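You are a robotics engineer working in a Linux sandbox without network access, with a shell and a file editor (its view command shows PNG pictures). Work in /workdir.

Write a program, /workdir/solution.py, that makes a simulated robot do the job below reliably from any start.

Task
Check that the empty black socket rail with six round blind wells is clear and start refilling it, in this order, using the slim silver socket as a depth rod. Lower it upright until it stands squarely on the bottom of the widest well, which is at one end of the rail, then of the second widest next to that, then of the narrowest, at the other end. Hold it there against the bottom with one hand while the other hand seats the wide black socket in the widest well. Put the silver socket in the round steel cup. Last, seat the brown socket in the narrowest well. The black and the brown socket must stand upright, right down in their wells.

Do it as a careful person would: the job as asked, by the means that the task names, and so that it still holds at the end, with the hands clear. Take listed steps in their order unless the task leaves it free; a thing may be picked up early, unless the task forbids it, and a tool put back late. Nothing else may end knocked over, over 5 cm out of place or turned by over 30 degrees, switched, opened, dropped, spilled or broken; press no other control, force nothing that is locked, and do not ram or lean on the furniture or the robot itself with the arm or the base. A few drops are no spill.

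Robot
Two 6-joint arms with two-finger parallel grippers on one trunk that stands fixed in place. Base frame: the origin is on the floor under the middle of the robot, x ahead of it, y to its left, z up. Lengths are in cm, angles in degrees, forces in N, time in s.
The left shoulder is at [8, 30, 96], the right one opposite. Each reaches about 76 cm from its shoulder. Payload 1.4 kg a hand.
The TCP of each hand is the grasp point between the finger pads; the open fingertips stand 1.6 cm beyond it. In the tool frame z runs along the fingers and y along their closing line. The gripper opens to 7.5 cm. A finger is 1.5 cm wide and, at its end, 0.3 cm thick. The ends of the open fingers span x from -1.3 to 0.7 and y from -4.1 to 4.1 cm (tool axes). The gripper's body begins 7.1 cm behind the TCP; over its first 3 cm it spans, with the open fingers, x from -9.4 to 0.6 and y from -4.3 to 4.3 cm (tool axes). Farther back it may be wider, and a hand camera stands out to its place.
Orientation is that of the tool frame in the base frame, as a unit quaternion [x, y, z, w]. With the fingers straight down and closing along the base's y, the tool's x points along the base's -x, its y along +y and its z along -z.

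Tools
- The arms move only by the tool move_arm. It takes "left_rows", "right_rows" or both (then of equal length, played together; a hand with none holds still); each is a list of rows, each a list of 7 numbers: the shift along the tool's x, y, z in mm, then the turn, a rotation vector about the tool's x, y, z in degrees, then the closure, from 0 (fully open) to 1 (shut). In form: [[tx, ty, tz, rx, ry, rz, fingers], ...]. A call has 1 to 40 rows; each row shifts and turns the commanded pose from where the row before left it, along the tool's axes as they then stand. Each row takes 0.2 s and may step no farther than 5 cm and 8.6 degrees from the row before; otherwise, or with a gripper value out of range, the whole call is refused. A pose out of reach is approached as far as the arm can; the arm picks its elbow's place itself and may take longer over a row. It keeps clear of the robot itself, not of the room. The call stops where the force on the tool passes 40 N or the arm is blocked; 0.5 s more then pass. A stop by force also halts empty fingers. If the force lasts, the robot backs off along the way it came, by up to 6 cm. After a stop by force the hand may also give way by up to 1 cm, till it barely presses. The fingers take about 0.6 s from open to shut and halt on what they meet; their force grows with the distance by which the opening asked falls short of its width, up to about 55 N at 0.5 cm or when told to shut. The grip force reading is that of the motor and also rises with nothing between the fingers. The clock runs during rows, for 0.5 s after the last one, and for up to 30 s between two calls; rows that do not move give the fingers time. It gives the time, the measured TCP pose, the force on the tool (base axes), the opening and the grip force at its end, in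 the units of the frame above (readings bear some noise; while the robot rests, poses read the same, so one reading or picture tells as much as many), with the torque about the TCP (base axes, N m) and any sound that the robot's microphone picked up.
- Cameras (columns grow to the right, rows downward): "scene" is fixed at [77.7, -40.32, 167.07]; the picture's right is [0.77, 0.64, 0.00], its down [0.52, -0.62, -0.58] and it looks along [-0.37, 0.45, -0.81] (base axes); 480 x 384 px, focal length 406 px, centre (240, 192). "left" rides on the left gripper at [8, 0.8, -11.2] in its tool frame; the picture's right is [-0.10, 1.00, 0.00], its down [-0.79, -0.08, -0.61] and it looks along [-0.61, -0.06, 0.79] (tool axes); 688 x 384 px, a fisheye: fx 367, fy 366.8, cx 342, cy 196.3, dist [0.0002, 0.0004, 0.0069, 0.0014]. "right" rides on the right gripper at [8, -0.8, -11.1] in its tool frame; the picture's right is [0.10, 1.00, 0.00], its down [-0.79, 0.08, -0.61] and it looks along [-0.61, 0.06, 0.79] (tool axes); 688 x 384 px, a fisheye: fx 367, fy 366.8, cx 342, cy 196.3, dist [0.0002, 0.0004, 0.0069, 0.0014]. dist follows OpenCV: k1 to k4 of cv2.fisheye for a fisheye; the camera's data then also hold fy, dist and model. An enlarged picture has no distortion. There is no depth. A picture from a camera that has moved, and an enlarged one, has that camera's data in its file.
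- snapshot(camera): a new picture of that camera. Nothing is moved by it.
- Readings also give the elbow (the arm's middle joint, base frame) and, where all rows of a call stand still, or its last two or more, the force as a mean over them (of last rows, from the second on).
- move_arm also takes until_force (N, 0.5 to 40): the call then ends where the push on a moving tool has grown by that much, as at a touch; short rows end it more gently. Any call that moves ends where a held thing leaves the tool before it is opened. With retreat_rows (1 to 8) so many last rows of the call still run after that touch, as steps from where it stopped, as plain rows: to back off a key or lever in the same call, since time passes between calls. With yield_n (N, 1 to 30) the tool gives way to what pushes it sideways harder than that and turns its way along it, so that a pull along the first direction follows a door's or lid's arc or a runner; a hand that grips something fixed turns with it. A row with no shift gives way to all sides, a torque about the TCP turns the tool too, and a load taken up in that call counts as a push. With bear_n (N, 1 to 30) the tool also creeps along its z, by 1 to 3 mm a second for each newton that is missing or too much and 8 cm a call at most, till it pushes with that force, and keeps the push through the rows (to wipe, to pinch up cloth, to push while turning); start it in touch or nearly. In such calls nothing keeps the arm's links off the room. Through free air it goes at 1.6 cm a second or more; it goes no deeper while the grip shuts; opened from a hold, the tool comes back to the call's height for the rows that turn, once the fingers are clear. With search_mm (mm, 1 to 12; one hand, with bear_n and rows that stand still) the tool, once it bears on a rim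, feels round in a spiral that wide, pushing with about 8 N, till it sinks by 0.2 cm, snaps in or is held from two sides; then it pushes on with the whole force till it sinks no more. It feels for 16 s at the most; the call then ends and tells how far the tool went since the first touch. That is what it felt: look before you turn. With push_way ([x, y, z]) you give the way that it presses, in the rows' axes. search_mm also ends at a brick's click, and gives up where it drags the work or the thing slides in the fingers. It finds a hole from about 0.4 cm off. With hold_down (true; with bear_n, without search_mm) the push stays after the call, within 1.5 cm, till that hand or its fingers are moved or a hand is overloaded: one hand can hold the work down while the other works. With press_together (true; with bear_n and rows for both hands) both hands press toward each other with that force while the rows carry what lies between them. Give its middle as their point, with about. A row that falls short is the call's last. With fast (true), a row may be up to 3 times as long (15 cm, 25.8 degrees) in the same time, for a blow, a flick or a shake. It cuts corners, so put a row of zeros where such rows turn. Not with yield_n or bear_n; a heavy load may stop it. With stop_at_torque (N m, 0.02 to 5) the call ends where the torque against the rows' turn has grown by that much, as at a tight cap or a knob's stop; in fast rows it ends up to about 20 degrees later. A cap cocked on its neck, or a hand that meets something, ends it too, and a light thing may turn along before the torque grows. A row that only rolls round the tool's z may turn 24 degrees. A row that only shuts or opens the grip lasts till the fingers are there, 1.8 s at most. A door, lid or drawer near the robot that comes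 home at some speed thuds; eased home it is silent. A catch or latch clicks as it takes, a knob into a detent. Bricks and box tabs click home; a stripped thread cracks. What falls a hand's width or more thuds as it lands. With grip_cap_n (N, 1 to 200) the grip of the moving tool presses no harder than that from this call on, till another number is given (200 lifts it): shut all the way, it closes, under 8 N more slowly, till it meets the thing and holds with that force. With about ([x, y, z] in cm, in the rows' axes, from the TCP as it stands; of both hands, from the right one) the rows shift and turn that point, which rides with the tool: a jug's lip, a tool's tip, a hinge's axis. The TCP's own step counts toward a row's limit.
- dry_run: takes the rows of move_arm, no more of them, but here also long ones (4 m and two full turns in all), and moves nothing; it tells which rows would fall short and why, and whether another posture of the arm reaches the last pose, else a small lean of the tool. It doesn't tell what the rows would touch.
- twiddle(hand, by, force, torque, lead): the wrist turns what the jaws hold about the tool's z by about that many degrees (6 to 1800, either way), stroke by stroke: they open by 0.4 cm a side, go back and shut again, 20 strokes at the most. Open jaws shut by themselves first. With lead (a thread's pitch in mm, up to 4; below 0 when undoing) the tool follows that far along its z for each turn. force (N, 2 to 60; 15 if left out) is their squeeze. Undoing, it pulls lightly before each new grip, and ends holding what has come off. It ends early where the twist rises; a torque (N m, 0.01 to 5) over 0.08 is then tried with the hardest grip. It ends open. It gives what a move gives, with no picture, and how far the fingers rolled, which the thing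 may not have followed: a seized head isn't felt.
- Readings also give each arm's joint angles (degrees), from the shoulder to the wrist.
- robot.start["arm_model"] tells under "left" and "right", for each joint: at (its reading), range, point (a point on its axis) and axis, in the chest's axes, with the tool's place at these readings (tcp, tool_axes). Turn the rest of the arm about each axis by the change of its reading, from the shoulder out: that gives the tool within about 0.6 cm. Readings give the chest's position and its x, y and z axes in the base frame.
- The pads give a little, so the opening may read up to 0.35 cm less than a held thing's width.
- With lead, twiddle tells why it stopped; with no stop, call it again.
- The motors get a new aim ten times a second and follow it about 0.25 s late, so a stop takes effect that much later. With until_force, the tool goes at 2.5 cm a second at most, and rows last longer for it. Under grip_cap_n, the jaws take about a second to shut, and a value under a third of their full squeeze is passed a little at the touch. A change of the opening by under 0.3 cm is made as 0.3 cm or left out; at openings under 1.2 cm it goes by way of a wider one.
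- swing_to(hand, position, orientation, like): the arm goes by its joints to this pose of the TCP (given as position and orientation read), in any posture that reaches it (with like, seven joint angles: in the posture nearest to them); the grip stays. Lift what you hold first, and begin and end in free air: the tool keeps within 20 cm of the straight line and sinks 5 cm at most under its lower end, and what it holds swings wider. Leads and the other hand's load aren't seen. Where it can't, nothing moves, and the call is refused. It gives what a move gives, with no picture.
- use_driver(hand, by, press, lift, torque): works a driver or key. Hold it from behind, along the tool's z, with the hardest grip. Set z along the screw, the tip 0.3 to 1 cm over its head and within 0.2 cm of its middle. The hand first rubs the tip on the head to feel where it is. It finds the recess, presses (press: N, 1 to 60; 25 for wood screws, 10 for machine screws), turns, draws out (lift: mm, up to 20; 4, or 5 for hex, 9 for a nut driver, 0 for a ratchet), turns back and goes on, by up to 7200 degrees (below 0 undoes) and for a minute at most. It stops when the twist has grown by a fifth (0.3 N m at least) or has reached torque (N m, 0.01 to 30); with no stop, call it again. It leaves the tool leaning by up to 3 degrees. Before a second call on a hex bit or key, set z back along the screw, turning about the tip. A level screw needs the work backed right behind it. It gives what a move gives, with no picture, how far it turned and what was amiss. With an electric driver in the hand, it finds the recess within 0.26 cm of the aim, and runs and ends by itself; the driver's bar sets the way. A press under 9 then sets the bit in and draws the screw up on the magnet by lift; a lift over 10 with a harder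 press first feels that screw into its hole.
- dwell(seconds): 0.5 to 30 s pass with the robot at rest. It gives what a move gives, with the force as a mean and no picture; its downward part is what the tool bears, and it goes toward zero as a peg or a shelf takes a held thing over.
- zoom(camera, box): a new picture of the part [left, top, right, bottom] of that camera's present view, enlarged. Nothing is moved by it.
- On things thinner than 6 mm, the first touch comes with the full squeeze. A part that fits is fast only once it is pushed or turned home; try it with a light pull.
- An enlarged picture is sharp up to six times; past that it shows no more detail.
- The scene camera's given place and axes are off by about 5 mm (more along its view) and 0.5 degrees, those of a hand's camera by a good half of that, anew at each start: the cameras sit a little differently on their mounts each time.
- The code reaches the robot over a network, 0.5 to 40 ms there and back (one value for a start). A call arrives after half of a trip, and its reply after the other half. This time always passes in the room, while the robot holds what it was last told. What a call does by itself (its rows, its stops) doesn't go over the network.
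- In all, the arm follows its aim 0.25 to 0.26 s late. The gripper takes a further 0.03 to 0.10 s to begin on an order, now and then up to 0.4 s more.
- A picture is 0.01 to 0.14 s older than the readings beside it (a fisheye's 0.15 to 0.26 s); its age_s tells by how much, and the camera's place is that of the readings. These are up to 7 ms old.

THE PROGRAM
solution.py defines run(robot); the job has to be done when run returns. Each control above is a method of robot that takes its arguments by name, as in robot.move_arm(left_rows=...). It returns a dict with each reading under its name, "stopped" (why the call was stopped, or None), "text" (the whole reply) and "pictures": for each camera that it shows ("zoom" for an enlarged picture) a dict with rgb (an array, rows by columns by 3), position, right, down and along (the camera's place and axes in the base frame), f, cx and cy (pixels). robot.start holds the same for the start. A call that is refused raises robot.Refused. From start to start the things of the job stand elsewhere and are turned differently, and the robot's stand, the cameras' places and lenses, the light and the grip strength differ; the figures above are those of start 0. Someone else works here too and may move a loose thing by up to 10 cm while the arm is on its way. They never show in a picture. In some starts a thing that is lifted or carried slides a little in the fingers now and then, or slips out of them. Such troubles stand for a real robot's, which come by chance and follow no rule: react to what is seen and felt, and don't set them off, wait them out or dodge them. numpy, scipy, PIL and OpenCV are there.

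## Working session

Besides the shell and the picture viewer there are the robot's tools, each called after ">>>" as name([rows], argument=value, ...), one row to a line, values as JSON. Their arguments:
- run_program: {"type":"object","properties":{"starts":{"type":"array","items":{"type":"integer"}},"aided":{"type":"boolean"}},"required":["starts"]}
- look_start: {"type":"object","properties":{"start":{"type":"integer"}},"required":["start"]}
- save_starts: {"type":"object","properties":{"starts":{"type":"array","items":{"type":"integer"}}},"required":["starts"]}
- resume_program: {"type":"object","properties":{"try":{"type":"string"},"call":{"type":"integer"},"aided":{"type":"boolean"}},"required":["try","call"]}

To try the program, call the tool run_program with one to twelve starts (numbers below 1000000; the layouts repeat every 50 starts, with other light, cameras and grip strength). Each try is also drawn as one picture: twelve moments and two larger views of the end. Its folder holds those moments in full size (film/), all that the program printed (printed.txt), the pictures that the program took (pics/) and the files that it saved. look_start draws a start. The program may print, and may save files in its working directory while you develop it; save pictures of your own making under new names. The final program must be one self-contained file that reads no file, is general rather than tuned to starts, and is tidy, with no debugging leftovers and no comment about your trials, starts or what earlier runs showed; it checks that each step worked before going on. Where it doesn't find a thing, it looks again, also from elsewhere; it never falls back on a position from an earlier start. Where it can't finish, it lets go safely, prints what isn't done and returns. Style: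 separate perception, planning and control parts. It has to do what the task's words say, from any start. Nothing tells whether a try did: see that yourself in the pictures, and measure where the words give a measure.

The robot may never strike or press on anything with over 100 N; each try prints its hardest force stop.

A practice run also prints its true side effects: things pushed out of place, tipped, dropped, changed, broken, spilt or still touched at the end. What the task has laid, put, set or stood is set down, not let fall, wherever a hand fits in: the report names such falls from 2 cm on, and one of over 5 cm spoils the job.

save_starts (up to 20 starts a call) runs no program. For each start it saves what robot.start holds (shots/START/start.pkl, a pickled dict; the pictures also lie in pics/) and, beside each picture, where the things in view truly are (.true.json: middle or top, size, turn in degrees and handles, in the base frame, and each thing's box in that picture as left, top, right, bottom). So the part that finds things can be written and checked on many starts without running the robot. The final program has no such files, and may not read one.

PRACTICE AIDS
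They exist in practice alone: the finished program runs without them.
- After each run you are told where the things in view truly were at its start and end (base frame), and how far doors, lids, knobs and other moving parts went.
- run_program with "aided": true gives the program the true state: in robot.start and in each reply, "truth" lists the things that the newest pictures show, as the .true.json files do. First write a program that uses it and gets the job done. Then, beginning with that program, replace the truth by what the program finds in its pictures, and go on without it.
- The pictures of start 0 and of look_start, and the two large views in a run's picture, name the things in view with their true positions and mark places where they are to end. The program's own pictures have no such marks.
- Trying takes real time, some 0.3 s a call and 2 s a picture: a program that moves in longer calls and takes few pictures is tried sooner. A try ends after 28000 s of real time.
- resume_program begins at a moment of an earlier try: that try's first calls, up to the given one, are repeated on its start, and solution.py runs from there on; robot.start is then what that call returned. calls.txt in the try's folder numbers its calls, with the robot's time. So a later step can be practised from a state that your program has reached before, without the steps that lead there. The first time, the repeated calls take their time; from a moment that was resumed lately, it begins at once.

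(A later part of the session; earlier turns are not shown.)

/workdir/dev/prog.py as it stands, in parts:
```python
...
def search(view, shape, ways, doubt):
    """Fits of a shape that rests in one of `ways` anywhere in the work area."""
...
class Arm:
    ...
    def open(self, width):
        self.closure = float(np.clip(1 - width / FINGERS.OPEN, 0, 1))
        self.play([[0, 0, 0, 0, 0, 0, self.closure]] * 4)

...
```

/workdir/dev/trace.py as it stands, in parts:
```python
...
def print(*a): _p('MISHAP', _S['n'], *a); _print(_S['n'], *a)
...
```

>>> run_program(starts=[547,503,511,517,524,529,533,538,541,562,576,595])

```text
start 547: the program ran to its end; ended at 471 s after 380 calls; force stops 0; side effects: none; picture: runs/044_start547/film.png
truly, at the start (base frame, cm): deep socket middle [53.1, 13.1, 88.5], turned 122.0 degrees; 21 mm well of the 14 to 21 mm rail top [72.0, 16.9, 86.4], turned -120.0 degrees; 19 mm well of the 14 to 21 mm rail top [70.2, 13.8, 86.4], turned -120.0 degrees; 14 mm well of the 14 to 21 mm rail top [63.8, 2.7, 86.4], turned -120.0 degrees; impact socket middle [62.4, 23.3, 87.5], turned 94.0 degrees; steel parts cup middle [75.6, -24.3, 88.5], turned 18.0 degrees; wrench socket middle [56.9, -4.6, 88.0], turned -94.0 degrees; angle iron middle [49.5, -26.3, 87.5], turned -90.0 degrees; box of staples middle [51.5, 46.0, 87.7], turned -80.0 degrees; tape measure middle [63.9, -36.8, 89.5], turned -50.0 degrees; wire wheel eye shield middle [53.4, 54.5, 107.3], turned to -0.0 degrees (shut 0.0, open 70.0); socket rail middle [68.0, 10.0, 87.1], turned -120.0 degrees; wire wheel middle [63.0, 54.5, 98.5], turned to 0.0 degrees (shut 0.0, open 360.0); grinder switch middle [56.1, 66.0, 89.6], turned to -0.0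 degrees (shut 0.0, open 50.0)
truly, at the end (base frame, cm): deep socket middle [75.4, -24.5, 88.8], turned 77.0 degrees; 21 mm well of the 14 to 21 mm rail top [71.9, 17.0, 86.4], turned -119.0 degrees; 19 mm well of the 14 to 21 mm rail top [70.1, 13.8, 86.4], turned -119.0 degrees; 14 mm well of the 14 to 21 mm rail top [63.9, 2.6, 86.4], turned -119.0 degrees; impact socket middle [71.7, 16.9, 87.9], turned 91.0 degrees; steel parts cup middle [75.6, -24.3, 88.5], turned 18.0 degrees; wrench socket middle [63.9, 2.7, 88.4], turned -76.0 degrees; angle iron middle [49.5, -26.3, 87.5], turned -90.0 degrees; box of staples middle [51.5, 46.0, 87.7], turned -80.0 degrees; wire wheel eye shield middle [53.4, 54.5, 107.3], turned to -0.0 degrees (shut 0.0, open 70.0); tape measure middle [63.9, -36.8, 89.5], turned -50.0 degrees; wire wheel middle [63.0, 54.5, 98.5], turned to 0.0 degrees (shut 0.0, open 360.0)
truly, parts that move: wire wheel eye shield turns from 0 (shut) to 70 (open) degrees: -0 at the start, -0 to -0 on the way, -0 at the end; wire wheel turns from 0 (shut) to 360 (open) degrees: 0 at the start, 0 to 0 on the way, 0 at the end; grinder switch turns from 0 (shut) to 50 (open) degrees: -0 at the start, -0 to -0 on the way, -0 at the end
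Mishap: the right arm stopped: stopped in row 4 (right hand): the held thing left the tool; the commanded pose is now the measured one.

start 503: the program ran to its end; ended at 383 s after 324 calls; force stops 0; side effects: none; picture: runs/044_start503/film.png
truly, at the start (base frame, cm): deep socket middle [41.9, -1.5, 88.5], turned 161.0 degrees; 21 mm well of the 14 to 21 mm rail top [62.0, 1.9, 86.4], turned -120.0 degrees; 19 mm well of the 14 to 21 mm rail top [60.2, -1.2, 86.4], turned -120.0 degrees; 14 mm well of the 14 to 21 mm rail top [53.8, -12.3, 86.4], turned -120.0 degrees; impact socket middle [39.1, 3.1, 87.5], turned -121.0 degrees; steel parts cup middle [54.6, -34.6, 88.5], turned 76.0 degrees; wrench socket middle [55.4, -22.2, 88.0], turned -141.0 degrees; box of staples middle [41.5, 31.0, 87.7], turned -80.0 degrees; angle iron middle [39.5, -41.3, 87.5], turned -90.0 degrees; wire wheel eye shield middle [43.4, 39.5, 107.3], turned to -0.0 degrees (shut 0.0, open 70.0); grinder switch middle [46.1, 51.0, 89.6], turned to -0.0 degrees (shut 0.0, open 50.0); wire wheel middle [53.0, 39.5, 98.5], turned to 0.0 degrees (shut 0.0, open 360.0); tape measure middle [53.9, -51.8, 89.5], turned -50.0 degrees; socket rail middle [58.0, -5.0, 87.1], turned -120.0 degrees; grinding wheel middle [53.0, 62.5, 98.5], turned to 0.0 degrees (shut 0.0, open 360.0)
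truly, at the end (base frame, cm): deep socket middle [54.7, -34.6, 88.8], turned 116.0 degrees; 21 mm well of the 14 to 21 mm rail top [62.1, 2.0, 86.4], turned -120.0 degrees; 19 mm well of the 14 to 21 mm rail top [60.3, -1.2, 86.4], turned -120.0 degrees; 14 mm well of the 14 to 21 mm rail top [53.8, -12.3, 86.4], turned -120.0 degrees; impact socket middle [62.1, 1.8, 87.9], turned -109.0 degrees; steel parts cup middle [54.6, -34.6, 88.5], turned 76.0 degrees; wrench socket middle [53.7, -12.2, 88.4], turned -129.0 degrees; wire wheel eye shield middle [43.4, 39.5, 107.3], turned to -0.0 degrees (shut 0.0, open 70.0); box of staples middle [41.5, 31.0, 87.7], turned -80.0 degrees; angle iron middle [39.5, -41.3, 87.5], turned -90.0 degrees; wire wheel middle [53.0, 39.5, 98.5], turned to 0.0 degrees (shut 0.0, open 360.0); grinder switch middle [46.1, 51.0, 89.6], turned to -0.0 degrees (shut 0.0, open 50.0); tape measure middle [53.9, -51.8, 89.5], turned -50.0 degrees; socket rail middle [58.1, -5.0, 87.1], turned -120.0 degrees; grinding wheel middle [53.0, 62.5, 98.5], turned to 0.0 degrees (shut 0.0, open 360.0)
truly, parts that move: wire wheel eye shield turns from 0 (shut) to 70 (open) degrees: -0 at the start, -0 to -0 on the way, -0 at the end; grinder switch turns from 0 (shut) to 50 (open) degrees: -0 at the start, -0 to -0 on the way, -0 at the end; wire wheel turns from 0 (shut) to 360 (open) degrees: 0 at the start, 0 to 0 on the way, 0 at the end; grinding wheel turns from 0 (shut) to 360 (open) degrees: 0 at the start, 0 to 0 on the way, 0 at the end

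start 511: the program ran to its end; ended at 776 s after 567 calls; force stops 0; side effects: none; picture: runs/044_start511/film.png
truly, at the start (base frame, cm): deep socket middle [51.5, -1.9, 88.5], turned -4.0 degrees; 21 mm well of the 14 to 21 mm rail top [67.0, 6.9, 86.4], turned -120.0 degrees; 19 mm well of the 14 to 21 mm rail top [65.2, 3.8, 86.4], turned -120.0 degrees; 14 mm well of the 14 to 21 mm rail top [58.8, -7.3, 86.4], turned -120.0 degrees; impact socket middle [47.9, 15.8, 87.5], turned -179.0 degrees; steel parts cup middle [71.1, -19.0, 88.5], turned 162.0 degrees; wrench socket middle [50.0, -22.1, 88.0], turned 70.0 degrees; angle iron middle [44.5, -36.3, 87.5], turned -90.0 degrees; box of staples middle [46.5, 36.0, 87.7], turned -80.0 degrees; wire wheel eye shield middle [48.4, 44.5, 107.3], turned to -0.0 degrees (shut 0.0, open 70.0); wire wheel middle [58.0, 44.5, 98.5], turned to 0.0 degrees (shut 0.0, open 360.0); tape measure middle [58.9, -46.8, 89.5], turned -50.0 degrees; grinder switch middle [51.1, 56.0, 89.6], turned to -0.0 degrees (shut 0.0, open 50.0); socket rail middle [63.0, 0.0, 87.1], turned -120.0 degrees
truly, at the end (base frame, cm): deep socket middle [71.2, -19.1, 88.8], turned -27.0 degrees; 21 mm well of the 14 to 21 mm rail top [67.4, 6.7, 86.4], turned -121.0 degrees; 19 mm well of the 14 to 21 mm rail top [65.5, 3.6, 86.4], turned -121.0 degrees; 14 mm well of the 14 to 21 mm rail top [58.8, -7.3, 86.4], turned -121.0 degrees; impact socket middle [67.4, 6.7, 87.9], turned -77.0 degrees; steel parts cup middle [71.1, -19.0, 88.5], turned 162.0 degrees; wrench socket middle [58.7, -7.4, 88.4], turned 82.0 degrees; angle iron middle [44.5, -36.3, 87.5], turned -90.0 degrees; box of staples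 middle [46.5, 36.0, 87.7], turned -80.0 degrees; wire wheel eye shield middle [48.4, 44.5, 107.3], turned to -0.0 degrees (shut 0.0, open 70.0); wire wheel middle [58.0, 44.5, 98.5], turned to 0.0 degrees (shut 0.0, open 360.0); tape measure middle [58.9, -46.8, 89.5], turned -50.0 degrees; grinder switch middle [51.1, 56.0, 89.6], turned to -0.0 degrees (shut 0.0, open 50.0)
truly, parts that move: wire wheel eye shield turns from 0 (shut) to 70 (open) degrees: -0 at the start, -0 to -0 on the way, -0 at the end; wire wheel turns from 0 (shut) to 360 (open) degrees: 0 at the start, 0 to 0 on the way, 0 at the end; grinder switch turns from 0 (shut) to 50 (open) degrees: -0 at the start, -0 to -0 on the way, -0 at the end
Mishap: the left arm stopped: stopped in row 12 (left hand): the held thing left the tool; the commanded pose is now the measured one.

start 517: the program ran to its end; ended at 392 s after 319 calls; force stops 0; side effects: none; picture: runs/044_start517/film.png
truly, at the start (base frame, cm): deep socket middle [47.0, -13.1, 88.5], turned -118.0 degrees; 21 mm well of the 14 to 21 mm rail top [67.0, 1.9, 86.4], turned -120.0 degrees; 19 mm well of the 14 to 21 mm rail top [65.2, -1.2, 86.4], turned -120.0 degrees; 14 mm well of the 14 to 21 mm rail top [58.8, -12.3, 86.4], turned -120.0 degrees; impact socket middle [58.6, 8.3, 87.5], turned -163.0 degrees; steel parts cup middle [67.2, -22.7, 88.5], turned 0.0 degrees; wrench socket middle [50.2, -28.6, 88.0], turned 53.0 degrees; angle iron middle [44.5, -41.3, 87.5], turned -90.0 degrees; box of staples middle [46.5, 31.0, 87.7], turned -80.0 degrees; wire wheel eye shield middle [48.4, 39.5, 107.3], turned to -0.0 degrees (shut 0.0, open 70.0); tape measure middle [58.9, -51.8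, 89.5], turned -50.0 degrees; grinder switch middle [51.1, 51.0, 89.6], turned to -0.0 degrees (shut 0.0, open 50.0); wire wheel middle [58.0, 39.5, 98.5], turned to 0.0 degrees (shut 0.0, open 360.0); socket rail middle [63.0, -5.0, 87.1], turned -120.0 degrees; grinding wheel eye shield middle [48.4, 62.5, 107.3], turned to -0.0 degrees (shut 0.0, open 70.0); grinding wheel middle [58.0, 62.5, 98.5], turned to 0.0 degrees (shut 0.0, open 360.0)
truly, at the end (base frame, cm): deep socket middle [67.7, -22.7, 88.8], turned -136.0 degrees; 21 mm well of the 14 to 21 mm rail top [67.0, 1.7, 86.4], turned -121.0 degrees; 19 mm well of the 14 to 21 mm rail top [65.1, -1.4, 86.4], turned -121.0 degrees; 14 mm well of the 14 to 21 mm rail top [58.6, -12.5, 86.4], turned -121.0 degrees; impact socket middle [67.0, 1.9, 87.9], turned -168.0 degrees; steel parts cup middle [67.2, -22.7, 88.5], turned -1.0 degrees; wrench socket middle [58.6, -12.4, 88.4], turned 70.0 degrees; wire wheel eye shield middle [48.4, 39.5, 107.3], turned to -0.0 degrees (shut 0.0, open 70.0); box of staples middle [46.5, 31.0, 87.7], turned -80.0 degrees; angle iron middle [44.5, -41.3, 87.5], turned -90.0 degrees; wire wheel middle [58.0, 39.5, 98.5], turned to 0.0 degrees (shut 0.0, open 360.0); grinder switch middle [51.1, 51.0, 89.6], turned to -0.0 degrees (shut 0.0, open 50.0); grinding wheel eye shield middle [48.4, 62.5, 107.3], turned to -0.0 degrees (shut 0.0, open 70.0); tape measure middle [58.9, -51.8, 89.5], turned -50.0 degrees; socket rail middle [62.9, -5.2, 87.1], turned -121.0 degrees; grinding wheel middle [58.0, 62.5, 98.5], turned to 0.0 degrees (shut 0.0, open 360.0)
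truly, parts that move: wire wheel eye shield turns from 0 (shut) to 70 (open) degrees: -0 at the start, -0 to -0 on the way, -0 at the end; grinder switch turns from 0 (shut) to 50 (open) degrees: -0 at the start, -0 to -0 on the way, -0 at the end; wire wheel turns from 0 (shut) to 360 (open) degrees: 0 at the start, 0 to 0 on the way, 0 at the end; grinding wheel eye shield turns from 0 (shut) to 70 (open) degrees: -0 at the start, -0 to -0 on the way, -0 at the end; grinding wheel turns from 0 (shut) to 360 (open) degrees: 0 at the start, 0 to 0 on the way, 0 at the end

start 524: the program ran to its end; ended at 391 s after 317 calls; force stops 0; side effects: none; picture: runs/044_start524/film.png
truly, at the start (base frame, cm): deep socket middle [43.3, -1.8, 88.5], turned 33.0 degrees; 21 mm well of the 14 to 21 mm rail top [67.0, 11.9, 86.4], turned -120.0 degrees; 19 mm well of the 14 to 21 mm rail top [65.2, 8.8, 86.4], turned -120.0 degrees; 14 mm well of the 14 to 21 mm rail top [58.8, -2.3, 86.4], turned -120.0 degrees; impact socket middle [49.9, 23.2, 87.5], turned 88.0 degrees; steel parts cup middle [71.6, -19.5, 88.5], turned 152.0 degrees; wrench socket middle [65.7, -8.7, 88.0], turned 34.0 degrees; angle iron middle [44.5, -31.3, 87.5], turned -90.0 degrees; box of staples middle [46.5, 41.0, 87.7], turned -80.0 degrees; tape measure middle [58.9, -41.8, 89.5], turned -50.0 degrees; wire wheel eye shield middle [48.4, 49.5, 107.3], turned to -0.0 degrees (shut 0.0, open 70.0); wire wheel middle [58.0, 49.5, 98.5], turned to 0.0 degrees (shut 0.0, open 360.0); grinder switch middle [51.1, 61.0, 89.6], turned to -0.0 degrees (shut 0.0, open 50.0); socket rail middle [63.0, 5.0, 87.1], turned -120.0 degrees
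truly, at the end (base frame, cm): deep socket middle [71.3, -19.7, 88.8], turned 4.0 degrees; 21 mm well of the 14 to 21 mm rail top [67.0, 11.7, 86.4], turned -121.0 degrees; 19 mm well of the 14 to 21 mm rail top [65.2, 8.6, 86.4], turned -121.0 degrees; 14 mm well of the 14 to 21 mm rail top [58.6, -2.5, 86.4], turned -121.0 degrees; impact socket middle [67.1, 11.6, 87.9], turned 81.0 degrees; steel parts cup middle [71.6, -19.5, 88.5], turned 153.0 degrees; wrench socket middle [58.6, -2.6, 88.4], turned 41.0 degrees; angle iron middle [44.5, -31.3, 87.5], turned -90.0 degrees; box of staples middle [46.5, 41.0, 87.7], turned -80.0 degrees; wire wheel eye shield middle [48.4, 49.5, 107.3], turned to -0.0 degrees (shut 0.0, open 70.0); wire wheel middle [58.0, 49.5, 98.5], turned to 0.0 degrees (shut 0.0, open 360.0); tape measure middle [58.9, -41.8, 89.5], turned -50.0 degrees; grinder switch middle [51.1, 61.0, 89.6], turned to -0.0 degrees (shut 0.0, open 50.0)
truly, parts that move: wire wheel eye shield turns from 0 (shut) to 70 (open) degrees: -0 at the start, -0 to -0 on the way, -0 at the end; wire wheel turns from 0 (shut) to 360 (open) degrees: 0 at the start, 0 to 0 on the way, 0 at the end; grinder switch turns from 0 (shut) to 50 (open) degrees: -0 at the start, -0 to -0 on the way, -0 at the end

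start 529: the program ran to its end; ended at 410 s after 325 calls; force stops 0; side effects: none; picture: runs/044_start529/film.png
truly, at the start (base frame, cm): deep socket middle [50.3, 9.5, 88.5], turned 162.0 degrees; 21 mm well of the 14 to 21 mm rail top [67.0, 6.9, 86.4], turned -120.0 degrees; 19 mm well of the 14 to 21 mm rail top [65.2, 3.8, 86.4], turned -120.0 degrees; 14 mm well of the 14 to 21 mm rail top [58.8, -7.3, 86.4], turned -120.0 degrees; impact socket middle [68.5, 18.2, 87.5], turned 43.0 degrees; steel parts cup middle [81.3, -21.7, 88.5], turned 131.0 degrees; wrench socket middle [48.8, -7.6, 88.0], turned -114.0 degrees; angle iron middle [44.5, -36.3, 87.5], turned -90.0 degrees; box of staples middle [46.5, 36.0, 87.7], turned -80.0 degrees; tape measure middle [58.9, -46.8, 89.5], turned -50.0 degrees; wire wheel eye shield middle [48.4, 44.5, 107.3], turned to -0.0 degrees (shut 0.0, open 70.0); wire wheel middle [58.0, 44.5, 98.5], turned to 0.0 degrees (shut 0.0, open 360.0); grinder switch middle [51.1, 56.0, 89.6], turned to -0.0 degrees (shut 0.0, open 50.0); socket rail middle [63.0, 0.0, 87.1], turned -120.0 degrees; grinding wheel eye shield middle [48.4, 67.5, 107.3], turned to -0.0 degrees (shut 0.0, open 70.0); grinding wheel middle [58.0, 67.5, 98.5], turned to 0.0 degrees (shut 0.0, open 360.0)
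truly, at the end (base frame, cm): deep socket middle [81.8, -23.2, 87.0], turned 75.0 degrees; 21 mm well of the 14 to 21 mm rail top [66.9, 6.8, 86.4], turned -120.0 degrees; 19 mm well of the 14 to 21 mm rail top [65.1, 3.6, 86.4], turned -120.0 degrees; 14 mm well of the 14 to 21 mm rail top [58.7, -7.5, 86.4], turned -120.0 degrees; impact socket middle [67.0, 6.8, 87.9], turned 31.0 degrees; steel parts cup middle [81.2, -21.7, 88.5], turned 132.0 degrees; wrench socket middle [58.6, -7.5, 88.4], turned -118.0 degrees; angle iron middle [44.5, -36.3, 87.5], turned -90.0 degrees; wire wheel eye shield middle [48.4, 44.5, 107.3], turned to -0.0 degrees (shut 0.0, open 70.0); box of staples middle [46.5, 36.0, 87.7], turned -80.0 degrees; wire wheel middle [58.0, 44.5, 98.5], turned to 0.0 degrees (shut 0.0, open 360.0); tape measure middle [58.9, -46.8, 89.5], turned -50.0 degrees; grinder switch middle [51.1, 56.0, 89.6], turned to -0.0 degrees (shut 0.0, open 50.0); grinding wheel eye shield middle [48.4, 67.5, 107.3], turned to -0.0 degrees (shut 0.0, open 70.0)
truly, parts that move: wire wheel eye shield turns from 0 (shut) to 70 (open) degrees: -0 at the start, -0 to -0 on the way, -0 at the end; wire wheel turns from 0 (shut) to 360 (open) degrees: 0 at the start, 0 to 0 on the way, 0 at the end; grinder switch turns from 0 (shut) to 50 (open) degrees: -0 at the start, -0 to -0 on the way, -0 at the end; grinding wheel eye shield turns from 0 (shut) to 70 (open) degrees: -0 at the start, -0 to -0 on the way, -0 at the end; grinding wheel turns from 0 (shut) to 360 (open) degrees: 0 at the start, 0 to 0 on the way, 0 at the end

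start 533: the program ran to its end; ended at 384 s after 315 calls; force stops 0; side effects: none; picture: runs/044_start533/film.png
truly, at the start (base frame, cm): deep socket middle [43.3, 12.8, 88.5], turned 40.0 degrees; 21 mm well of the 14 to 21 mm rail top [57.0, 6.9, 86.4], turned -120.0 degrees; 19 mm well of the 14 to 21 mm rail top [55.2, 3.8, 86.4], turned -120.0 degrees; 14 mm well of the 14 to 21 mm rail top [48.8, -7.3, 86.4], turned -120.0 degrees; impact socket middle [45.4, 26.1, 87.5], turned 84.0 degrees; steel parts cup middle [64.9, -19.2, 88.5], turned 176.0 degrees; wrench socket middle [39.7, -5.4, 88.0], turned 138.0 degrees; angle iron middle [34.5, -36.3, 87.5], turned -90.0 degrees; box of staples middle [36.5, 36.0, 87.7], turned -80.0 degrees; wire wheel middle [48.0, 44.5, 98.5], turned to 0.0 degrees (shut 0.0, open 360.0); tape measure middle [48.9, -46.8, 89.5], turned -50.0 degrees; bench grinder cord middle [75.1, 36.2, 90.0]; socket rail middle [53.0, 0.0, 87.1], turned -120.0 degrees; ratchet strap middle [76.4, -36.9, 89.5], turned -60.0 degrees; bench grinder plug middle [86.7, 27.0, 110.0], turned -90.0 degrees; club hammer middle [70.3, -51.9, 87.9], turned 177.0 degrees
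truly, at the end (base frame, cm): deep socket middle [64.8, -19.4, 88.8], turned 0.0 degrees; 21 mm well of the 14 to 21 mm rail top [57.0, 6.8, 86.4], turned -120.0 degrees; 19 mm well of the 14 to 21 mm rail top [55.2, 3.7, 86.4], turned -120.0 degrees; 14 mm well of the 14 to 21 mm rail top [48.8, -7.4, 86.4], turned -120.0 degrees; impact socket middle [57.0, 7.0, 87.9], turned 64.0 degrees; steel parts cup middle [64.9, -19.2, 88.5], turned 176.0 degrees; wrench socket middle [48.7, -7.5, 88.4], turned 131.0 degrees; wire wheel eye shield middle [38.4, 44.5, 107.3], turned to -0.0 degrees (shut 0.0, open 70.0); box of staples middle [36.5, 36.0, 87.7], turned -80.0 degrees; angle iron middle [34.5, -36.3, 87.5], turned -90.0 degrees; wire wheel middle [48.0, 44.5, 98.5], turned to 0.0 degrees (shut 0.0, open 360.0); tape measure middle [48.9, -46.8, 89.5], turned -50.0 degrees; grinding wheel eye shield middle [38.4, 67.5, 107.3], turned to -0.0 degrees (shut 0.0, open 70.0); socket rail middle [53.0, -0.1, 87.1], turned -120.0 degrees; grinding wheel middle [48.0, 67.5, 98.5], turned to 0.0 degrees (shut 0.0, open 360.0)
truly, parts that move: wire wheel turns from 0 (shut) to 360 (open) degrees: 0 at the start, 0 to 0 on the way, 0 at the end; grinding wheel eye shield turns from 0 (shut) to 70 (open) degrees: -0 at the start, -0 to -0 on the way, -0 at the end; wire wheel eye shield turns from 0 (shut) to 70 (open) degrees: -0 at the start, -0 to -0 on the way, -0 at the end; grinding wheel turns from 0 (shut) to 360 (open) degrees: 0 at the start, 0 to 0 on the way, 0 at the end

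start 538: the program ran to its end; ended at 400 s after 332 calls; force stops 0; side effects: none; picture: runs/044_start538/film.png
truly, at the start (base frame, cm): deep socket middle [45.0, -6.2, 88.5], turned -154.0 degrees; 21 mm well of the 14 to 21 mm rail top [62.0, 11.9, 86.4], turned -120.0 degrees; 19 mm well of the 14 to 21 mm rail top [60.2, 8.8, 86.4], turned -120.0 degrees; 14 mm well of the 14 to 21 mm rail top [53.8, -2.3, 86.4], turned -120.0 degrees; impact socket middle [38.8, 16.1, 87.5], turned 131.0 degrees; steel parts cup middle [57.6, -25.6, 88.5], turned 146.0 degrees; wrench socket middle [56.8, -8.8, 88.0], turned 25.0 degrees; angle iron middle [39.5, -31.3, 87.5], turned -90.0 degrees; box of staples middle [41.5, 41.0, 87.7], turned -80.0 degrees; wire wheel middle [53.0, 49.5, 98.5], turned to 0.0 degrees (shut 0.0, open 360.0); tape measure middle [53.9, -41.8, 89.5], turned -50.0 degrees; grinder switch middle [46.1, 61.0, 89.6], turned to -0.0 degrees (shut 0.0, open 50.0); socket rail middle [58.0, 5.0, 87.1], turned -120.0 degrees; bench grinder cord middle [80.1, 41.2, 90.0]
truly, at the end (base frame, cm): deep socket middle [58.4, -25.7, 88.8], turned 173.0 degrees; 21 mm well of the 14 to 21 mm rail top [62.0, 11.9, 86.4], turned -120.0 degrees; 19 mm well of the 14 to 21 mm rail top [60.2, 8.7, 86.4], turned -120.0 degrees; 14 mm well of the 14 to 21 mm rail top [53.7, -2.4, 86.4], turned -120.0 degrees; impact socket middle [62.2, 11.9, 87.9], turned 132.0 degrees; steel parts cup middle [57.6, -25.6, 88.5], turned 147.0 degrees; wrench socket middle [53.7, -2.5, 88.4], turned 32.0 degrees; angle iron middle [39.5, -31.3, 87.5], turned -90.0 degrees; box of staples middle [41.5, 41.0, 87.7], turned -80.0 degrees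; tape measure middle [53.9, -41.8, 89.5], turned -50.0 degrees; wire wheel middle [53.0, 49.5, 98.5], turned to 0.0 degrees (shut 0.0, open 360.0); grinder switch middle [46.1, 61.0, 89.6], turned to -0.0 degrees (shut 0.0, open 50.0); socket rail middle [58.0, 4.9, 87.1], turned -120.0 degrees
truly, parts that move: wire wheel turns from 0 (shut) to 360 (open) degrees: 0 at the start, 0 to 0 on the way, 0 at the end; grinder switch turns from 0 (shut) to 50 (open) degrees: -0 at the start, -0 to -0 on the way, -0 at the end

start 541: the program ran to its end; ended at 406 s after 322 calls; force stops 0; side effects: none; picture: runs/044_start541/film.png
truly, at the start (base frame, cm): deep socket middle [47.0, 9.4, 88.5], turned 46.0 degrees; 21 mm well of the 14 to 21 mm rail top [67.0, 6.9, 86.4], turned -120.0 degrees; 19 mm well of the 14 to 21 mm rail top [65.2, 3.8, 86.4], turned -120.0 degrees; 14 mm well of the 14 to 21 mm rail top [58.8, -7.3, 86.4], turned -120.0 degrees; impact socket middle [46.9, 18.2, 87.5], turned -52.0 degrees; steel parts cup middle [76.8, -20.3, 88.5], turned -116.0 degrees; wrench socket middle [46.8, -12.5, 88.0], turned -111.0 degrees; angle iron middle [44.5, -36.3, 87.5], turned -90.0 degrees; box of staples middle [46.5, 36.0, 87.7], turned -80.0 degrees; wire wheel eye shield middle [48.4, 44.5, 107.3], turned to -0.0 degrees (shut 0.0, open 70.0); wire wheel middle [58.0, 44.5, 98.5], turned to 0.0 degrees (shut 0.0, open 360.0); tape measure middle [58.9, -46.8, 89.5], turned -50.0 degrees; grinder switch middle [51.1, 56.0, 89.6], turned to -0.0 degrees (shut 0.0, open 50.0); socket rail middle [63.0, 0.0, 87.1], turned -120.0 degrees; grinding wheel eye shield middle [48.4, 67.5, 107.3], turned to -0.0 degrees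 (shut 0.0, open 70.0); grinding wheel middle [58.0, 67.5, 98.5], turned to 0.0 degrees (shut 0.0, open 360.0)
truly, at the end (base frame, cm): deep socket middle [76.1, -20.2, 88.8], turned 7.0 degrees; 21 mm well of the 14 to 21 mm rail top [67.2, 6.6, 86.4], turned -121.0 degrees; 19 mm well of the 14 to 21 mm rail top [65.4, 3.5, 86.4], turned -121.0 degrees; 14 mm well of the 14 to 21 mm rail top [58.7, -7.5, 86.4], turned -121.0 degrees; impact socket middle [67.3, 6.4, 87.9], turned -59.0 degrees; steel parts cup middle [76.8, -20.3, 88.5], turned -116.0 degrees; wrench socket middle [58.6, -7.4, 88.4], turned -117.0 degrees; angle iron middle [44.5, -36.3, 87.5], turned -90.0 degrees; box of staples middle [46.5, 36.0, 87.7], turned -80.0 degrees; wire wheel eye shield middle [48.4, 44.5, 107.3], turned to -0.0 degrees (shut 0.0, open 70.0); wire wheel middle [58.0, 44.5, 98.5], turned to 0.0 degrees (shut 0.0, open 360.0); tape measure middle [58.9, -46.8, 89.5], turned -50.0 degrees; grinder switch middle [51.1, 56.0, 89.6], turned to -0.0 degrees (shut 0.0, open 50.0); grinding wheel eye shield middle [48.4, 67.5, 107.3], turned to -0.0 degrees (shut 0.0, open 70.0)
truly, parts that move: wire wheel eye shield turns from 0 (shut) to 70 (open) degrees: -0 at the start, -0 to -0 on the way, -0 at the end; wire wheel turns from 0 (shut) to 360 (open) degrees: 0 at the start, 0 to 0 on the way, 0 at the end; grinder switch turns from 0 (shut) to 50 (open) degrees: -0 at the start, -0 to -0 on the way, -0 at the end; grinding wheel eye shield turns from 0 (shut) to 70 (open) degrees: -0 at the start, -0 to -0 on the way, -0 at the end; grinding wheel turns from 0 (shut) to 360 (open) degrees: 0 at the start, 0 to 0 on the way, 0 at the end

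start 562: the program ran to its end; ended at 395 s after 323 calls; force stops 0; side effects: none; picture: runs/044_start562/film.png
truly, at the start (base frame, cm): deep socket middle [40.6, 5.9, 88.5], turned 15.0 degrees; 21 mm well of the 14 to 21 mm rail top [62.0, 16.9, 86.4], turned -120.0 degrees; 19 mm well of the 14 to 21 mm rail top [60.2, 13.8, 86.4], turned -120.0 degrees; 14 mm well of the 14 to 21 mm rail top [53.8, 2.7, 86.4], turned -120.0 degrees; impact socket middle [40.2, 17.6, 87.5], turned -78.0 degrees; steel parts cup middle [63.3, -23.0, 88.5], turned 92.0 degrees; wrench socket middle [51.2, -18.0, 88.0], turned 108.0 degrees; angle iron middle [39.5, -26.3, 87.5], turned -90.0 degrees; box of staples middle [41.5, 46.0, 87.7], turned -80.0 degrees; tape measure middle [53.9, -36.8, 89.5], turned -50.0 degrees; socket rail middle [58.0, 10.0, 87.1], turned -120.0 degrees; wire wheel middle [53.0, 54.5, 98.5], turned to 0.0 degrees (shut 0.0, open 360.0); wire wheel eye shield middle [43.4, 54.5, 107.3], turned to -0.0 degrees (shut 0.0, open 70.0); bench grinder cord middle [80.1, 46.2, 90.0]
truly, at the end (base frame, cm): deep socket middle [63.9, -22.8, 88.8], turned -25.0 degrees; 21 mm well of the 14 to 21 mm rail top [62.3, 16.8, 86.4], turned -121.0 degrees; 19 mm well of the 14 to 21 mm rail top [60.4, 13.7, 86.4], turned -121.0 degrees; 14 mm well of the 14 to 21 mm rail top [53.8, 2.7, 86.4], turned -121.0 degrees; impact socket middle [62.4, 16.7, 87.9], turned -77.0 degrees; steel parts cup middle [63.3, -23.0, 88.5], turned 92.0 degrees; wrench socket middle [54.0, 2.7, 88.4], turned 127.0 degrees; angle iron middle [39.5, -26.3, 87.5], turned -90.0 degrees; box of staples middle [41.5, 46.0, 87.7], turned -80.0 degrees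; tape measure middle [53.9, -36.8, 89.5], turned -50.0 degrees; wire wheel eye shield middle [43.4, 54.5, 107.3], turned to -0.0 degrees (shut 0.0, open 70.0); wire wheel middle [53.0, 54.5, 98.5], turned to 0.0 degrees (shut 0.0, open 360.0); socket rail middle [58.2, 9.9, 87.1], turned -121.0 degrees
truly, parts that move: wire wheel turns from 0 (shut) to 360 (open) degrees: 0 at the start, 0 to 0 on the way, 0 at the end; wire wheel eye shield turns from 0 (shut) to 70 (open) degrees: -0 at the start, -0 to -0 on the way, -0 at the end

start 576: the program ran to its end; ended at 436 s after 368 calls; force stops 0; side effects: none; picture: runs/044_start576/film.png
truly, at the start (base frame, cm): deep socket middle [42.9, 9.5, 88.5], turned -61.0 degrees; 21 mm well of the 14 to 21 mm rail top [57.0, 11.9, 86.4], turned -120.0 degrees; 19 mm well of the 14 to 21 mm rail top [55.2, 8.8, 86.4], turned -120.0 degrees; 14 mm well of the 14 to 21 mm rail top [48.8, -2.3, 86.4], turned -120.0 degrees; impact socket middle [51.8, 18.1, 87.5], turned -109.0 degrees; steel parts cup middle [62.2, -18.4, 88.5], turned -6.0 degrees; wrench socket middle [45.5, -15.6, 88.0], turned 134.0 degrees; angle iron middle [34.5, -31.3, 87.5], turned -90.0 degrees; box of staples middle [36.5, 41.0, 87.7], turned -80.0 degrees; tape measure middle [48.9, -41.8, 89.5], turned -50.0 degrees; wire wheel middle [48.0, 49.5, 98.5], turned to 0.0 degrees (shut 0.0, open 360.0); socket rail middle [53.0, 5.0, 87.1], turned -120.0 degrees; ratchet strap middle [76.4, -31.9, 89.5], turned -60.0 degrees; bench grinder cord middle [75.1, 41.2, 90.0]; club hammer middle [70.3, -46.9, 87.9], turned 177.0 degrees
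truly, at the end (base frame, cm): deep socket middle [62.2, -18.6, 88.8], turned -101.0 degrees; 21 mm well of the 14 to 21 mm rail top [56.9, 11.7, 86.4], turned -120.0 degrees; 19 mm well of the 14 to 21 mm rail top [55.1, 8.6, 86.4], turned -120.0 degrees; 14 mm well of the 14 to 21 mm rail top [48.6, -2.5, 86.4], turned -120.0 degrees; impact socket middle [57.1, 11.8, 87.9], turned -124.0 degrees; steel parts cup middle [62.2, -18.4, 88.5], turned -6.0 degrees; wrench socket middle [48.6, -2.6, 88.4], turned 144.0 degrees; angle iron middle [34.5, -31.3, 87.5], turned -90.0 degrees; box of staples middle [36.5, 41.0, 87.7], turned -80.0 degrees; wire wheel middle [48.0, 49.5, 98.5], turned to 0.0 degrees (shut 0.0, open 360.0); tape measure middle [48.9, -41.8, 89.5], turned -50.0 degrees; socket rail middle [52.9, 4.8, 87.1], turned -120.0 degrees
truly, parts that move: wire wheel turns from 0 (shut) to 360 (open) degrees: 0 at the start, 0 to 0 on the way, 0 at the end

start 595: the program ran to its end; ended at 388 s after 322 calls; force stops 0; side effects: none; picture: runs/044_start595/film.png
truly, at the start (base frame, cm): deep socket middle [46.0, -0.7, 88.5], turned -102.0 degrees; 21 mm well of the 14 to 21 mm rail top [67.0, 6.9, 86.4], turned -120.0 degrees; 19 mm well of the 14 to 21 mm rail top [65.2, 3.8, 86.4], turned -120.0 degrees; 14 mm well of the 14 to 21 mm rail top [58.8, -7.3, 86.4], turned -120.0 degrees; impact socket middle [68.5, 16.4, 87.5], turned -58.0 degrees; steel parts cup middle [66.5, -25.3, 88.5], turned -14.0 degrees; wrench socket middle [53.0, -21.8, 88.0], turned -176.0 degrees; angle iron middle [44.5, -36.3, 87.5], turned -90.0 degrees; box of staples middle [46.5, 36.0, 87.7], turned -80.0 degrees; wire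 wheel eye shield middle [48.4, 44.5, 107.3], turned to -0.0 degrees (shut 0.0, open 70.0); wire wheel middle [58.0, 44.5, 98.5], turned to 0.0 degrees (shut 0.0, open 360.0); tape measure middle [58.9, -46.8, 89.5], turned -50.0 degrees; grinder switch middle [51.1, 56.0, 89.6], turned to -0.0 degrees (shut 0.0, open 50.0); socket rail middle [63.0, 0.0, 87.1], turned -120.0 degrees; grinding wheel eye shield middle [48.4, 67.5, 107.3], turned to -0.0 degrees (shut 0.0, open 70.0); grinding wheel middle [58.0, 67.5, 98.5], turned to 0.0 degrees (shut 0.0, open 360.0)
truly, at the end (base frame, cm): deep socket middle [67.0, -25.2, 88.8], turned -134.0 degrees; 21 mm well of the 14 to 21 mm rail top [67.3, 6.8, 86.4], turned -121.0 degrees; 19 mm well of the 14 to 21 mm rail top [65.5, 3.6, 86.4], turned -121.0 degrees; 14 mm well of the 14 to 21 mm rail top [58.8, -7.4, 86.4], turned -121.0 degrees; impact socket middle [67.5, 6.9, 87.9], turned -66.0 degrees; steel parts cup middle [66.5, -25.3, 88.5], turned -14.0 degrees; wrench socket middle [58.9, -7.3, 88.4], turned -163.0 degrees; angle iron middle [44.5, -36.3, 87.5], turned -90.0 degrees; box of staples middle [46.5, 36.0, 87.7], turned -80.0 degrees; wire wheel eye shield middle [48.4, 44.5, 107.3], turned to -0.0 degrees (shut 0.0, open 70.0); wire wheel middle [58.0, 44.5, 98.5], turned to 0.0 degrees (shut 0.0, open 360.0); tape measure middle [58.9, -46.8, 89.5], turned -50.0 degrees; grinder switch middle [51.1, 56.0, 89.6], turned to -0.0 degrees (shut 0.0, open 50.0); grinding wheel eye shield middle [48.4, 67.5, 107.3], turned to -0.0 degrees (shut 0.0, open 70.0)
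truly, parts that move: wire wheel eye shield turns from 0 (shut) to 70 (open) degrees: -0 at the start, -0 to -0 on the way, -0 at the end; wire wheel turns from 0 (shut) to 360 (open) degrees: 0 at the start, 0 to 0 on the way, 0 at the end; grinder switch turns from 0 (shut) to 50 (open) degrees: -0 at the start, -0 to -0 on the way, -0 at the end; grinding wheel eye shield turns from 0 (shut) to 70 (open) degrees: -0 at the start, -0 to -0 on the way, -0 at the end; grinding wheel turns from 0 (shut) to 360 (open) degrees: 0 at the start, 0 to 0 on the way, 0 at the end
```

View /workdir/runs/044_start547/film.png

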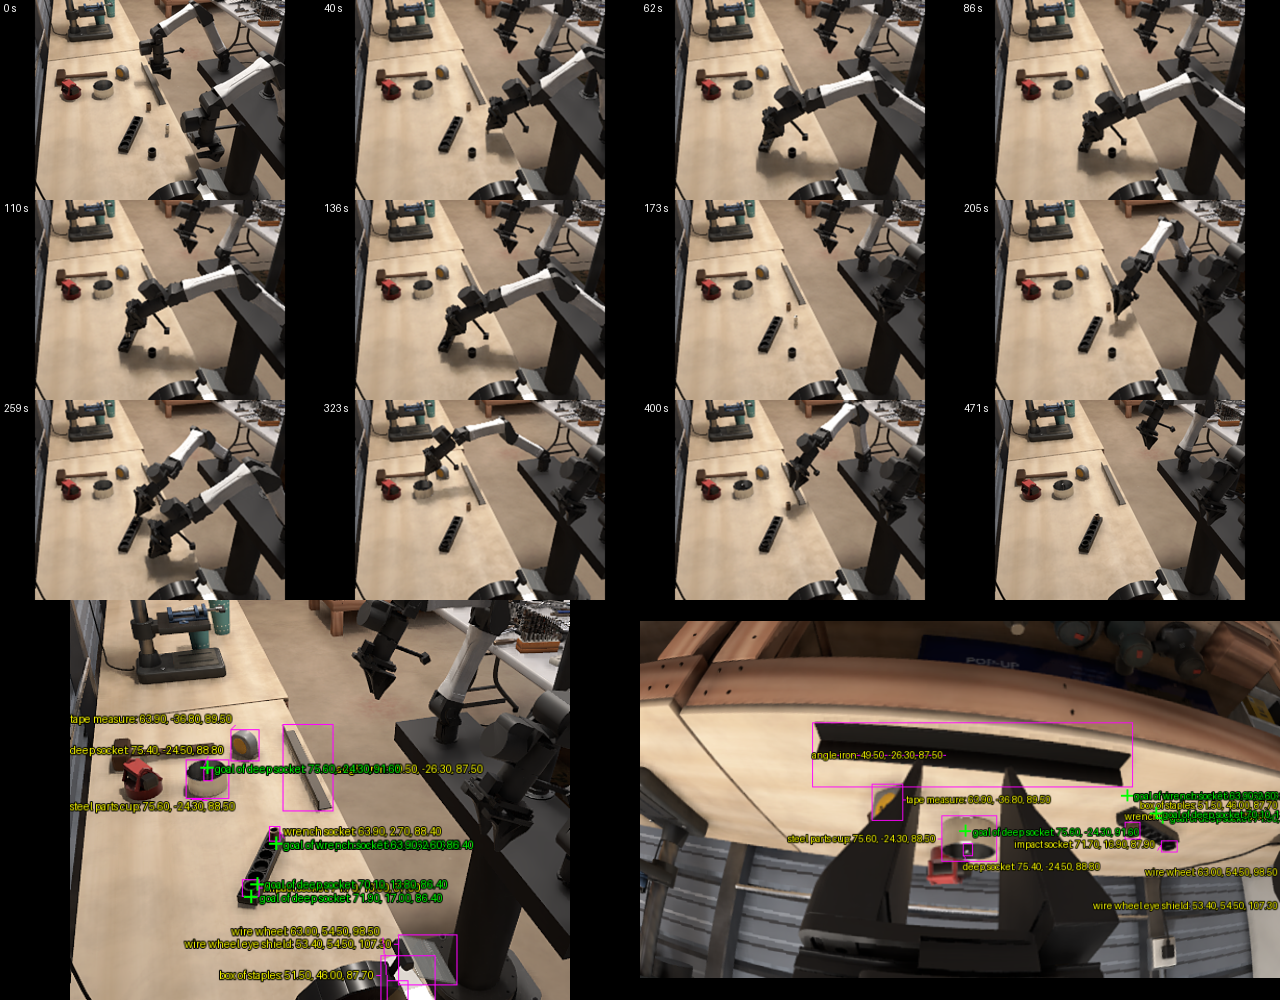

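View /workdir/runs/044_start511/film.png

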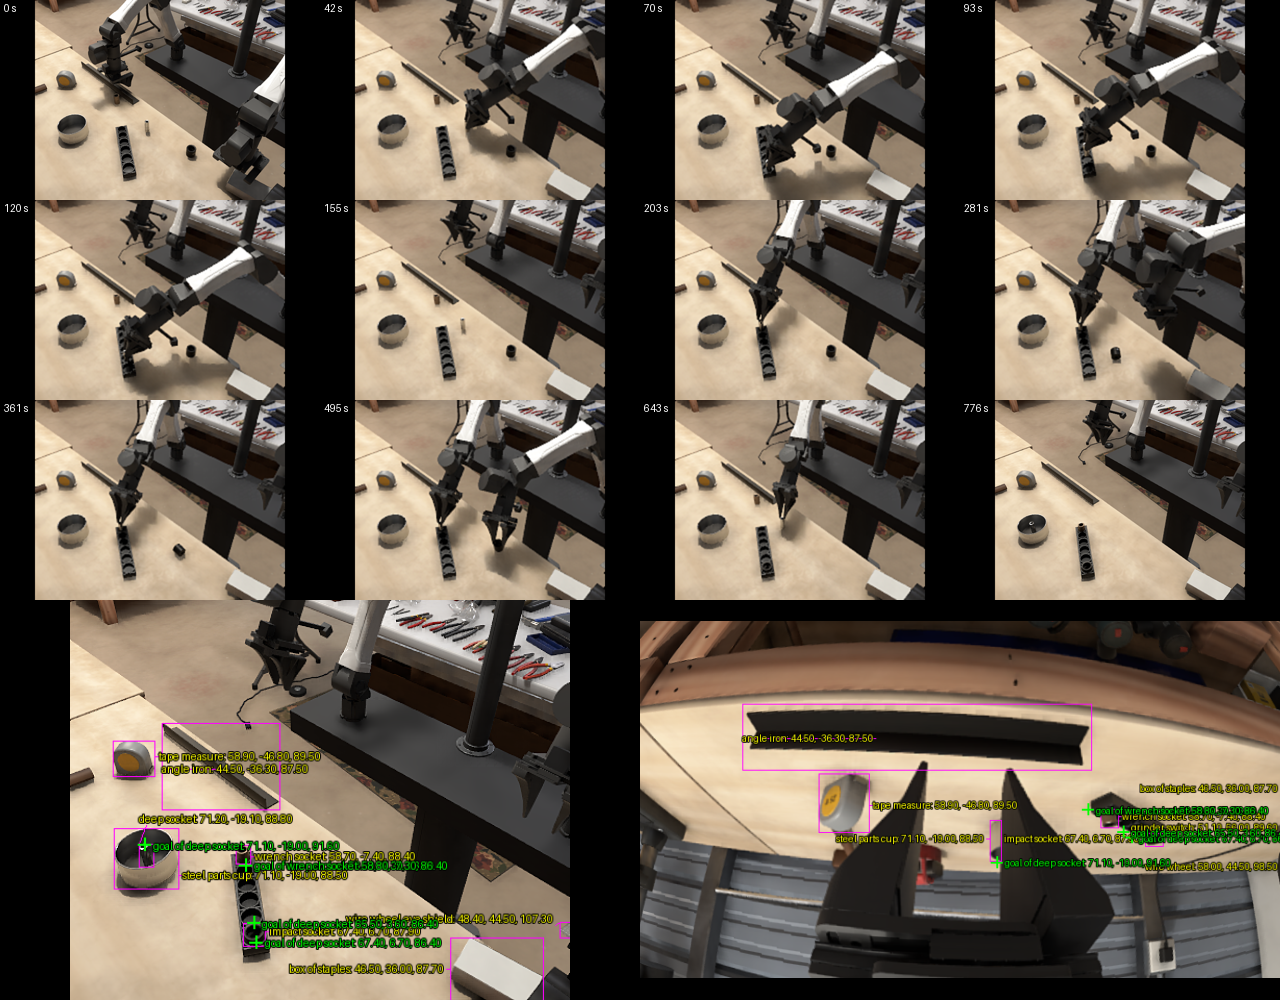

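View /workdir/runs/044_start529/film.png

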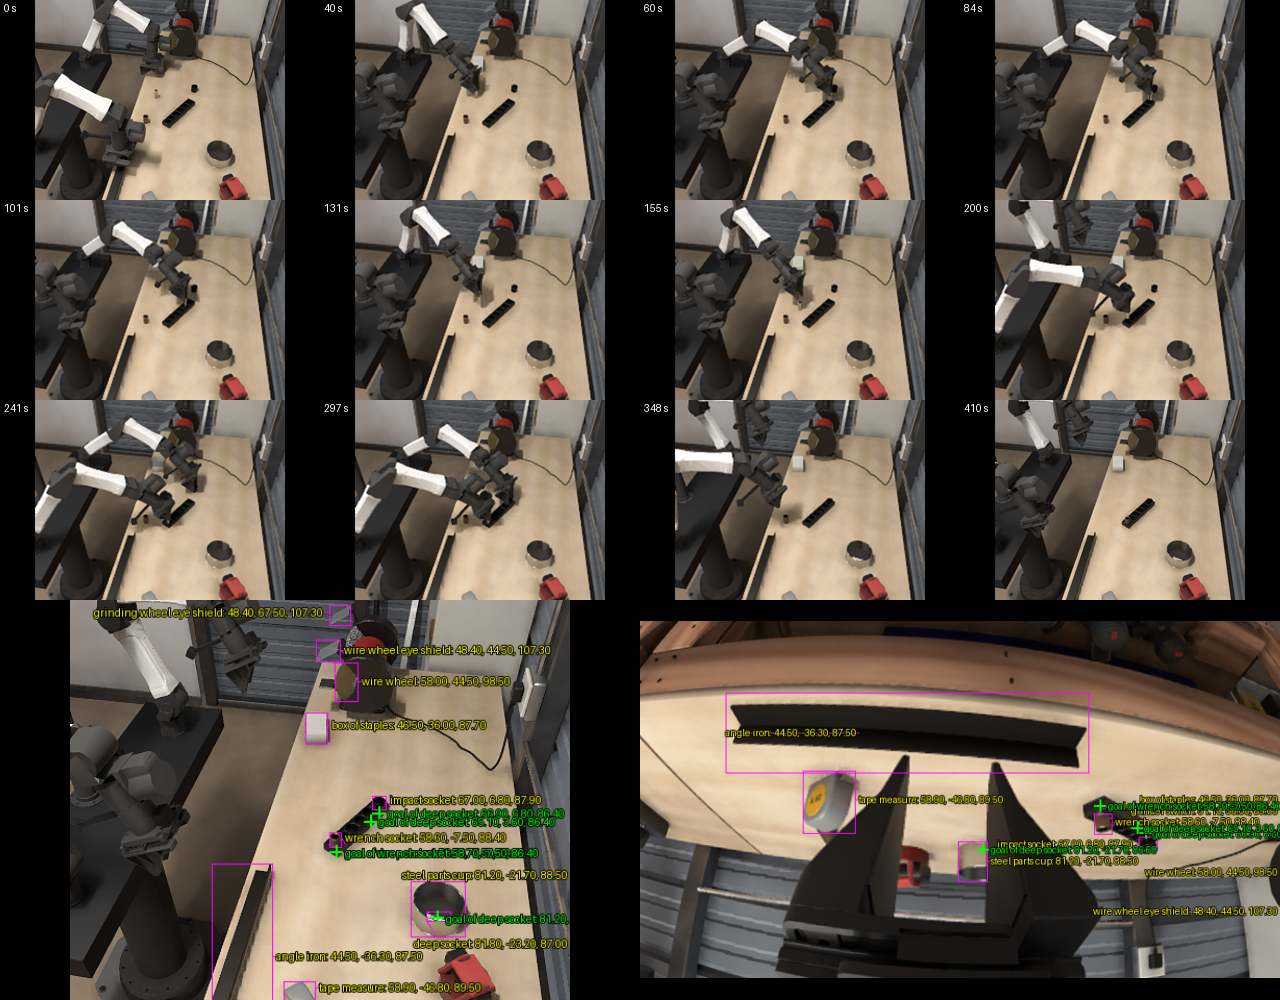

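```bash
cd /workdir; awk '$2>300{printf "%s:%s ", $2,substr($4,1,1)}' runs/044_start547/calls.txt | cut -c1-900; echo; cat > dev/meas.py <<'EOF'
import sys,re,numpy as np
W={0:8.008,1:4.365,2:-8.465}
for r in sys.argv[1:]:
    out=[]
    for l in open(r+'/trace.txt'):
        if re.search(r'END (sound|seat)',l) and 'EXC' not in l and ('sound' in l or 'black' in l):
            m=re.search(r'silver \[([^\]]*)\] (\S+)',l); p=np.array(m.group(1).split(),float)
            out.append(f"{'S' if 'sound' in l else 'hold'} x{p[0]:5.1f} z{p[2]:4.1f} {m.group(2)}°")
    print(r[-8:],' | '.join(out))
EOF
python3 dev/meas.py runs/043_*
```

```text
300.2:m 305.7:m 306.9:m 308.2:m 309.8:m 311.1:m 312.2:m 313.6:m 319.3:m 320.6:m 320.6:z 320.9:z 323.1:m 323.1:z 323.3:z 325.1:m 325.2:z 327.4:m 328.5:m 329.7:m 330.8:m 331.9:m 333.1:m 334.2:m 335.3:m 336.4:m 337.6:m 338.7:m 340.2:m 341.6:m 342.9:m 342.9:z 347.4:m 347.4:z 350.1:m 351.6:m 352.7:m 352.8:z 354.7:m 354.8:z 356.8:m 357.9:m 359.0:m 360.2:m 361.3:m 361.3:z 362.9:m 364.1:m 365.2:m 365.2:z 365.8:z 367.6:m 368.9:m 370.3:m 370.3:z 371.6:m 373.2:d 374.7:m 374.7:z 374.8:z 374.8:z 374.8:z 374.8:z 374.9:z 374.9:z 374.9:z 374.9:z 375.0:z 375.0:z 399.7:m 399.7:z 402.6:m 403.9:m 405.0:m 405.1:z 407.1:m 407.1:z 409.1:m 410.2:m 410.2:z 411.9:m 413.1:m 413.1:z 413.7:z 415.5:m 416.8:m 418.2:m 419.3:m 419.3:z 421.1:m 422.2:m 424.9:m 426.3:m 426.3:z 426.5:z 427.7:z 427.9:z 429.4:m 430.5:m 430.5:z 430.7:z 432.6:m 433.9:m 435.0:m 435.0:z 435.2:z 437.2:m 438.3:m 438.3:z 438.5:z 440.4:m 441.5:m 442.

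start147 S x  8.2 z 0.4 1° | S x  4.2 z 0.4 1° | S x -8.9 z 0.4 1° | hold x -8.9 z 0.4 1°
start304 S x  8.1 z 0.4 1° | S x  4.3 z 0.4 1° | S x -8.5 z 0.4 1° | hold x -8.6 z 0.4 1°
start305 S x  8.1 z 0.4 0° | S x  4.3 z 0.4 0° | S x -8.2 z 0.4 1° | hold x -8.2 z 0.4 1°
start306 S x  8.2 z 0.4 0° | S x  4.3 z 0.4 0° | S x -8.6 z 0.4 0° | hold x -8.4 z 0.4 1°
start308 S x  8.1 z 0.4 0° | S x  4.4 z 0.4 0° | S x -8.5 z 0.4 1° | hold x -8.5 z 0.4 1°
start309 S x  7.9 z 0.4 1° | S x  4.2 z 0.4 0° | S x -8.5 z 0.4 0° | hold x -8.5 z 0.4 0°
start316 S x  8.1 z 0.4 0° | S x  4.3 z 0.4 0° | S x -8.5 z 0.4 1° | hold x -8.4 z 0.4 1°
start320 S x  8.2 z 0.4 0° | S x  4.4 z 0.4 1° | S x -8.1 z 0.4 1° | hold x -8.3 z 0.4 1°
start322 S x  8.2 z 0.4 1° | S x  4.2 z 0.4 0° | S x -8.4 z 0.4 1° | hold x -8.3 z 0.4 1°
_start47 S x  8.2 z 0.4 1° | S x  4.3 z 0.4 1° | S x -8.7 z 0.4 1° | hold x -8.7 z 0.4 2°
```

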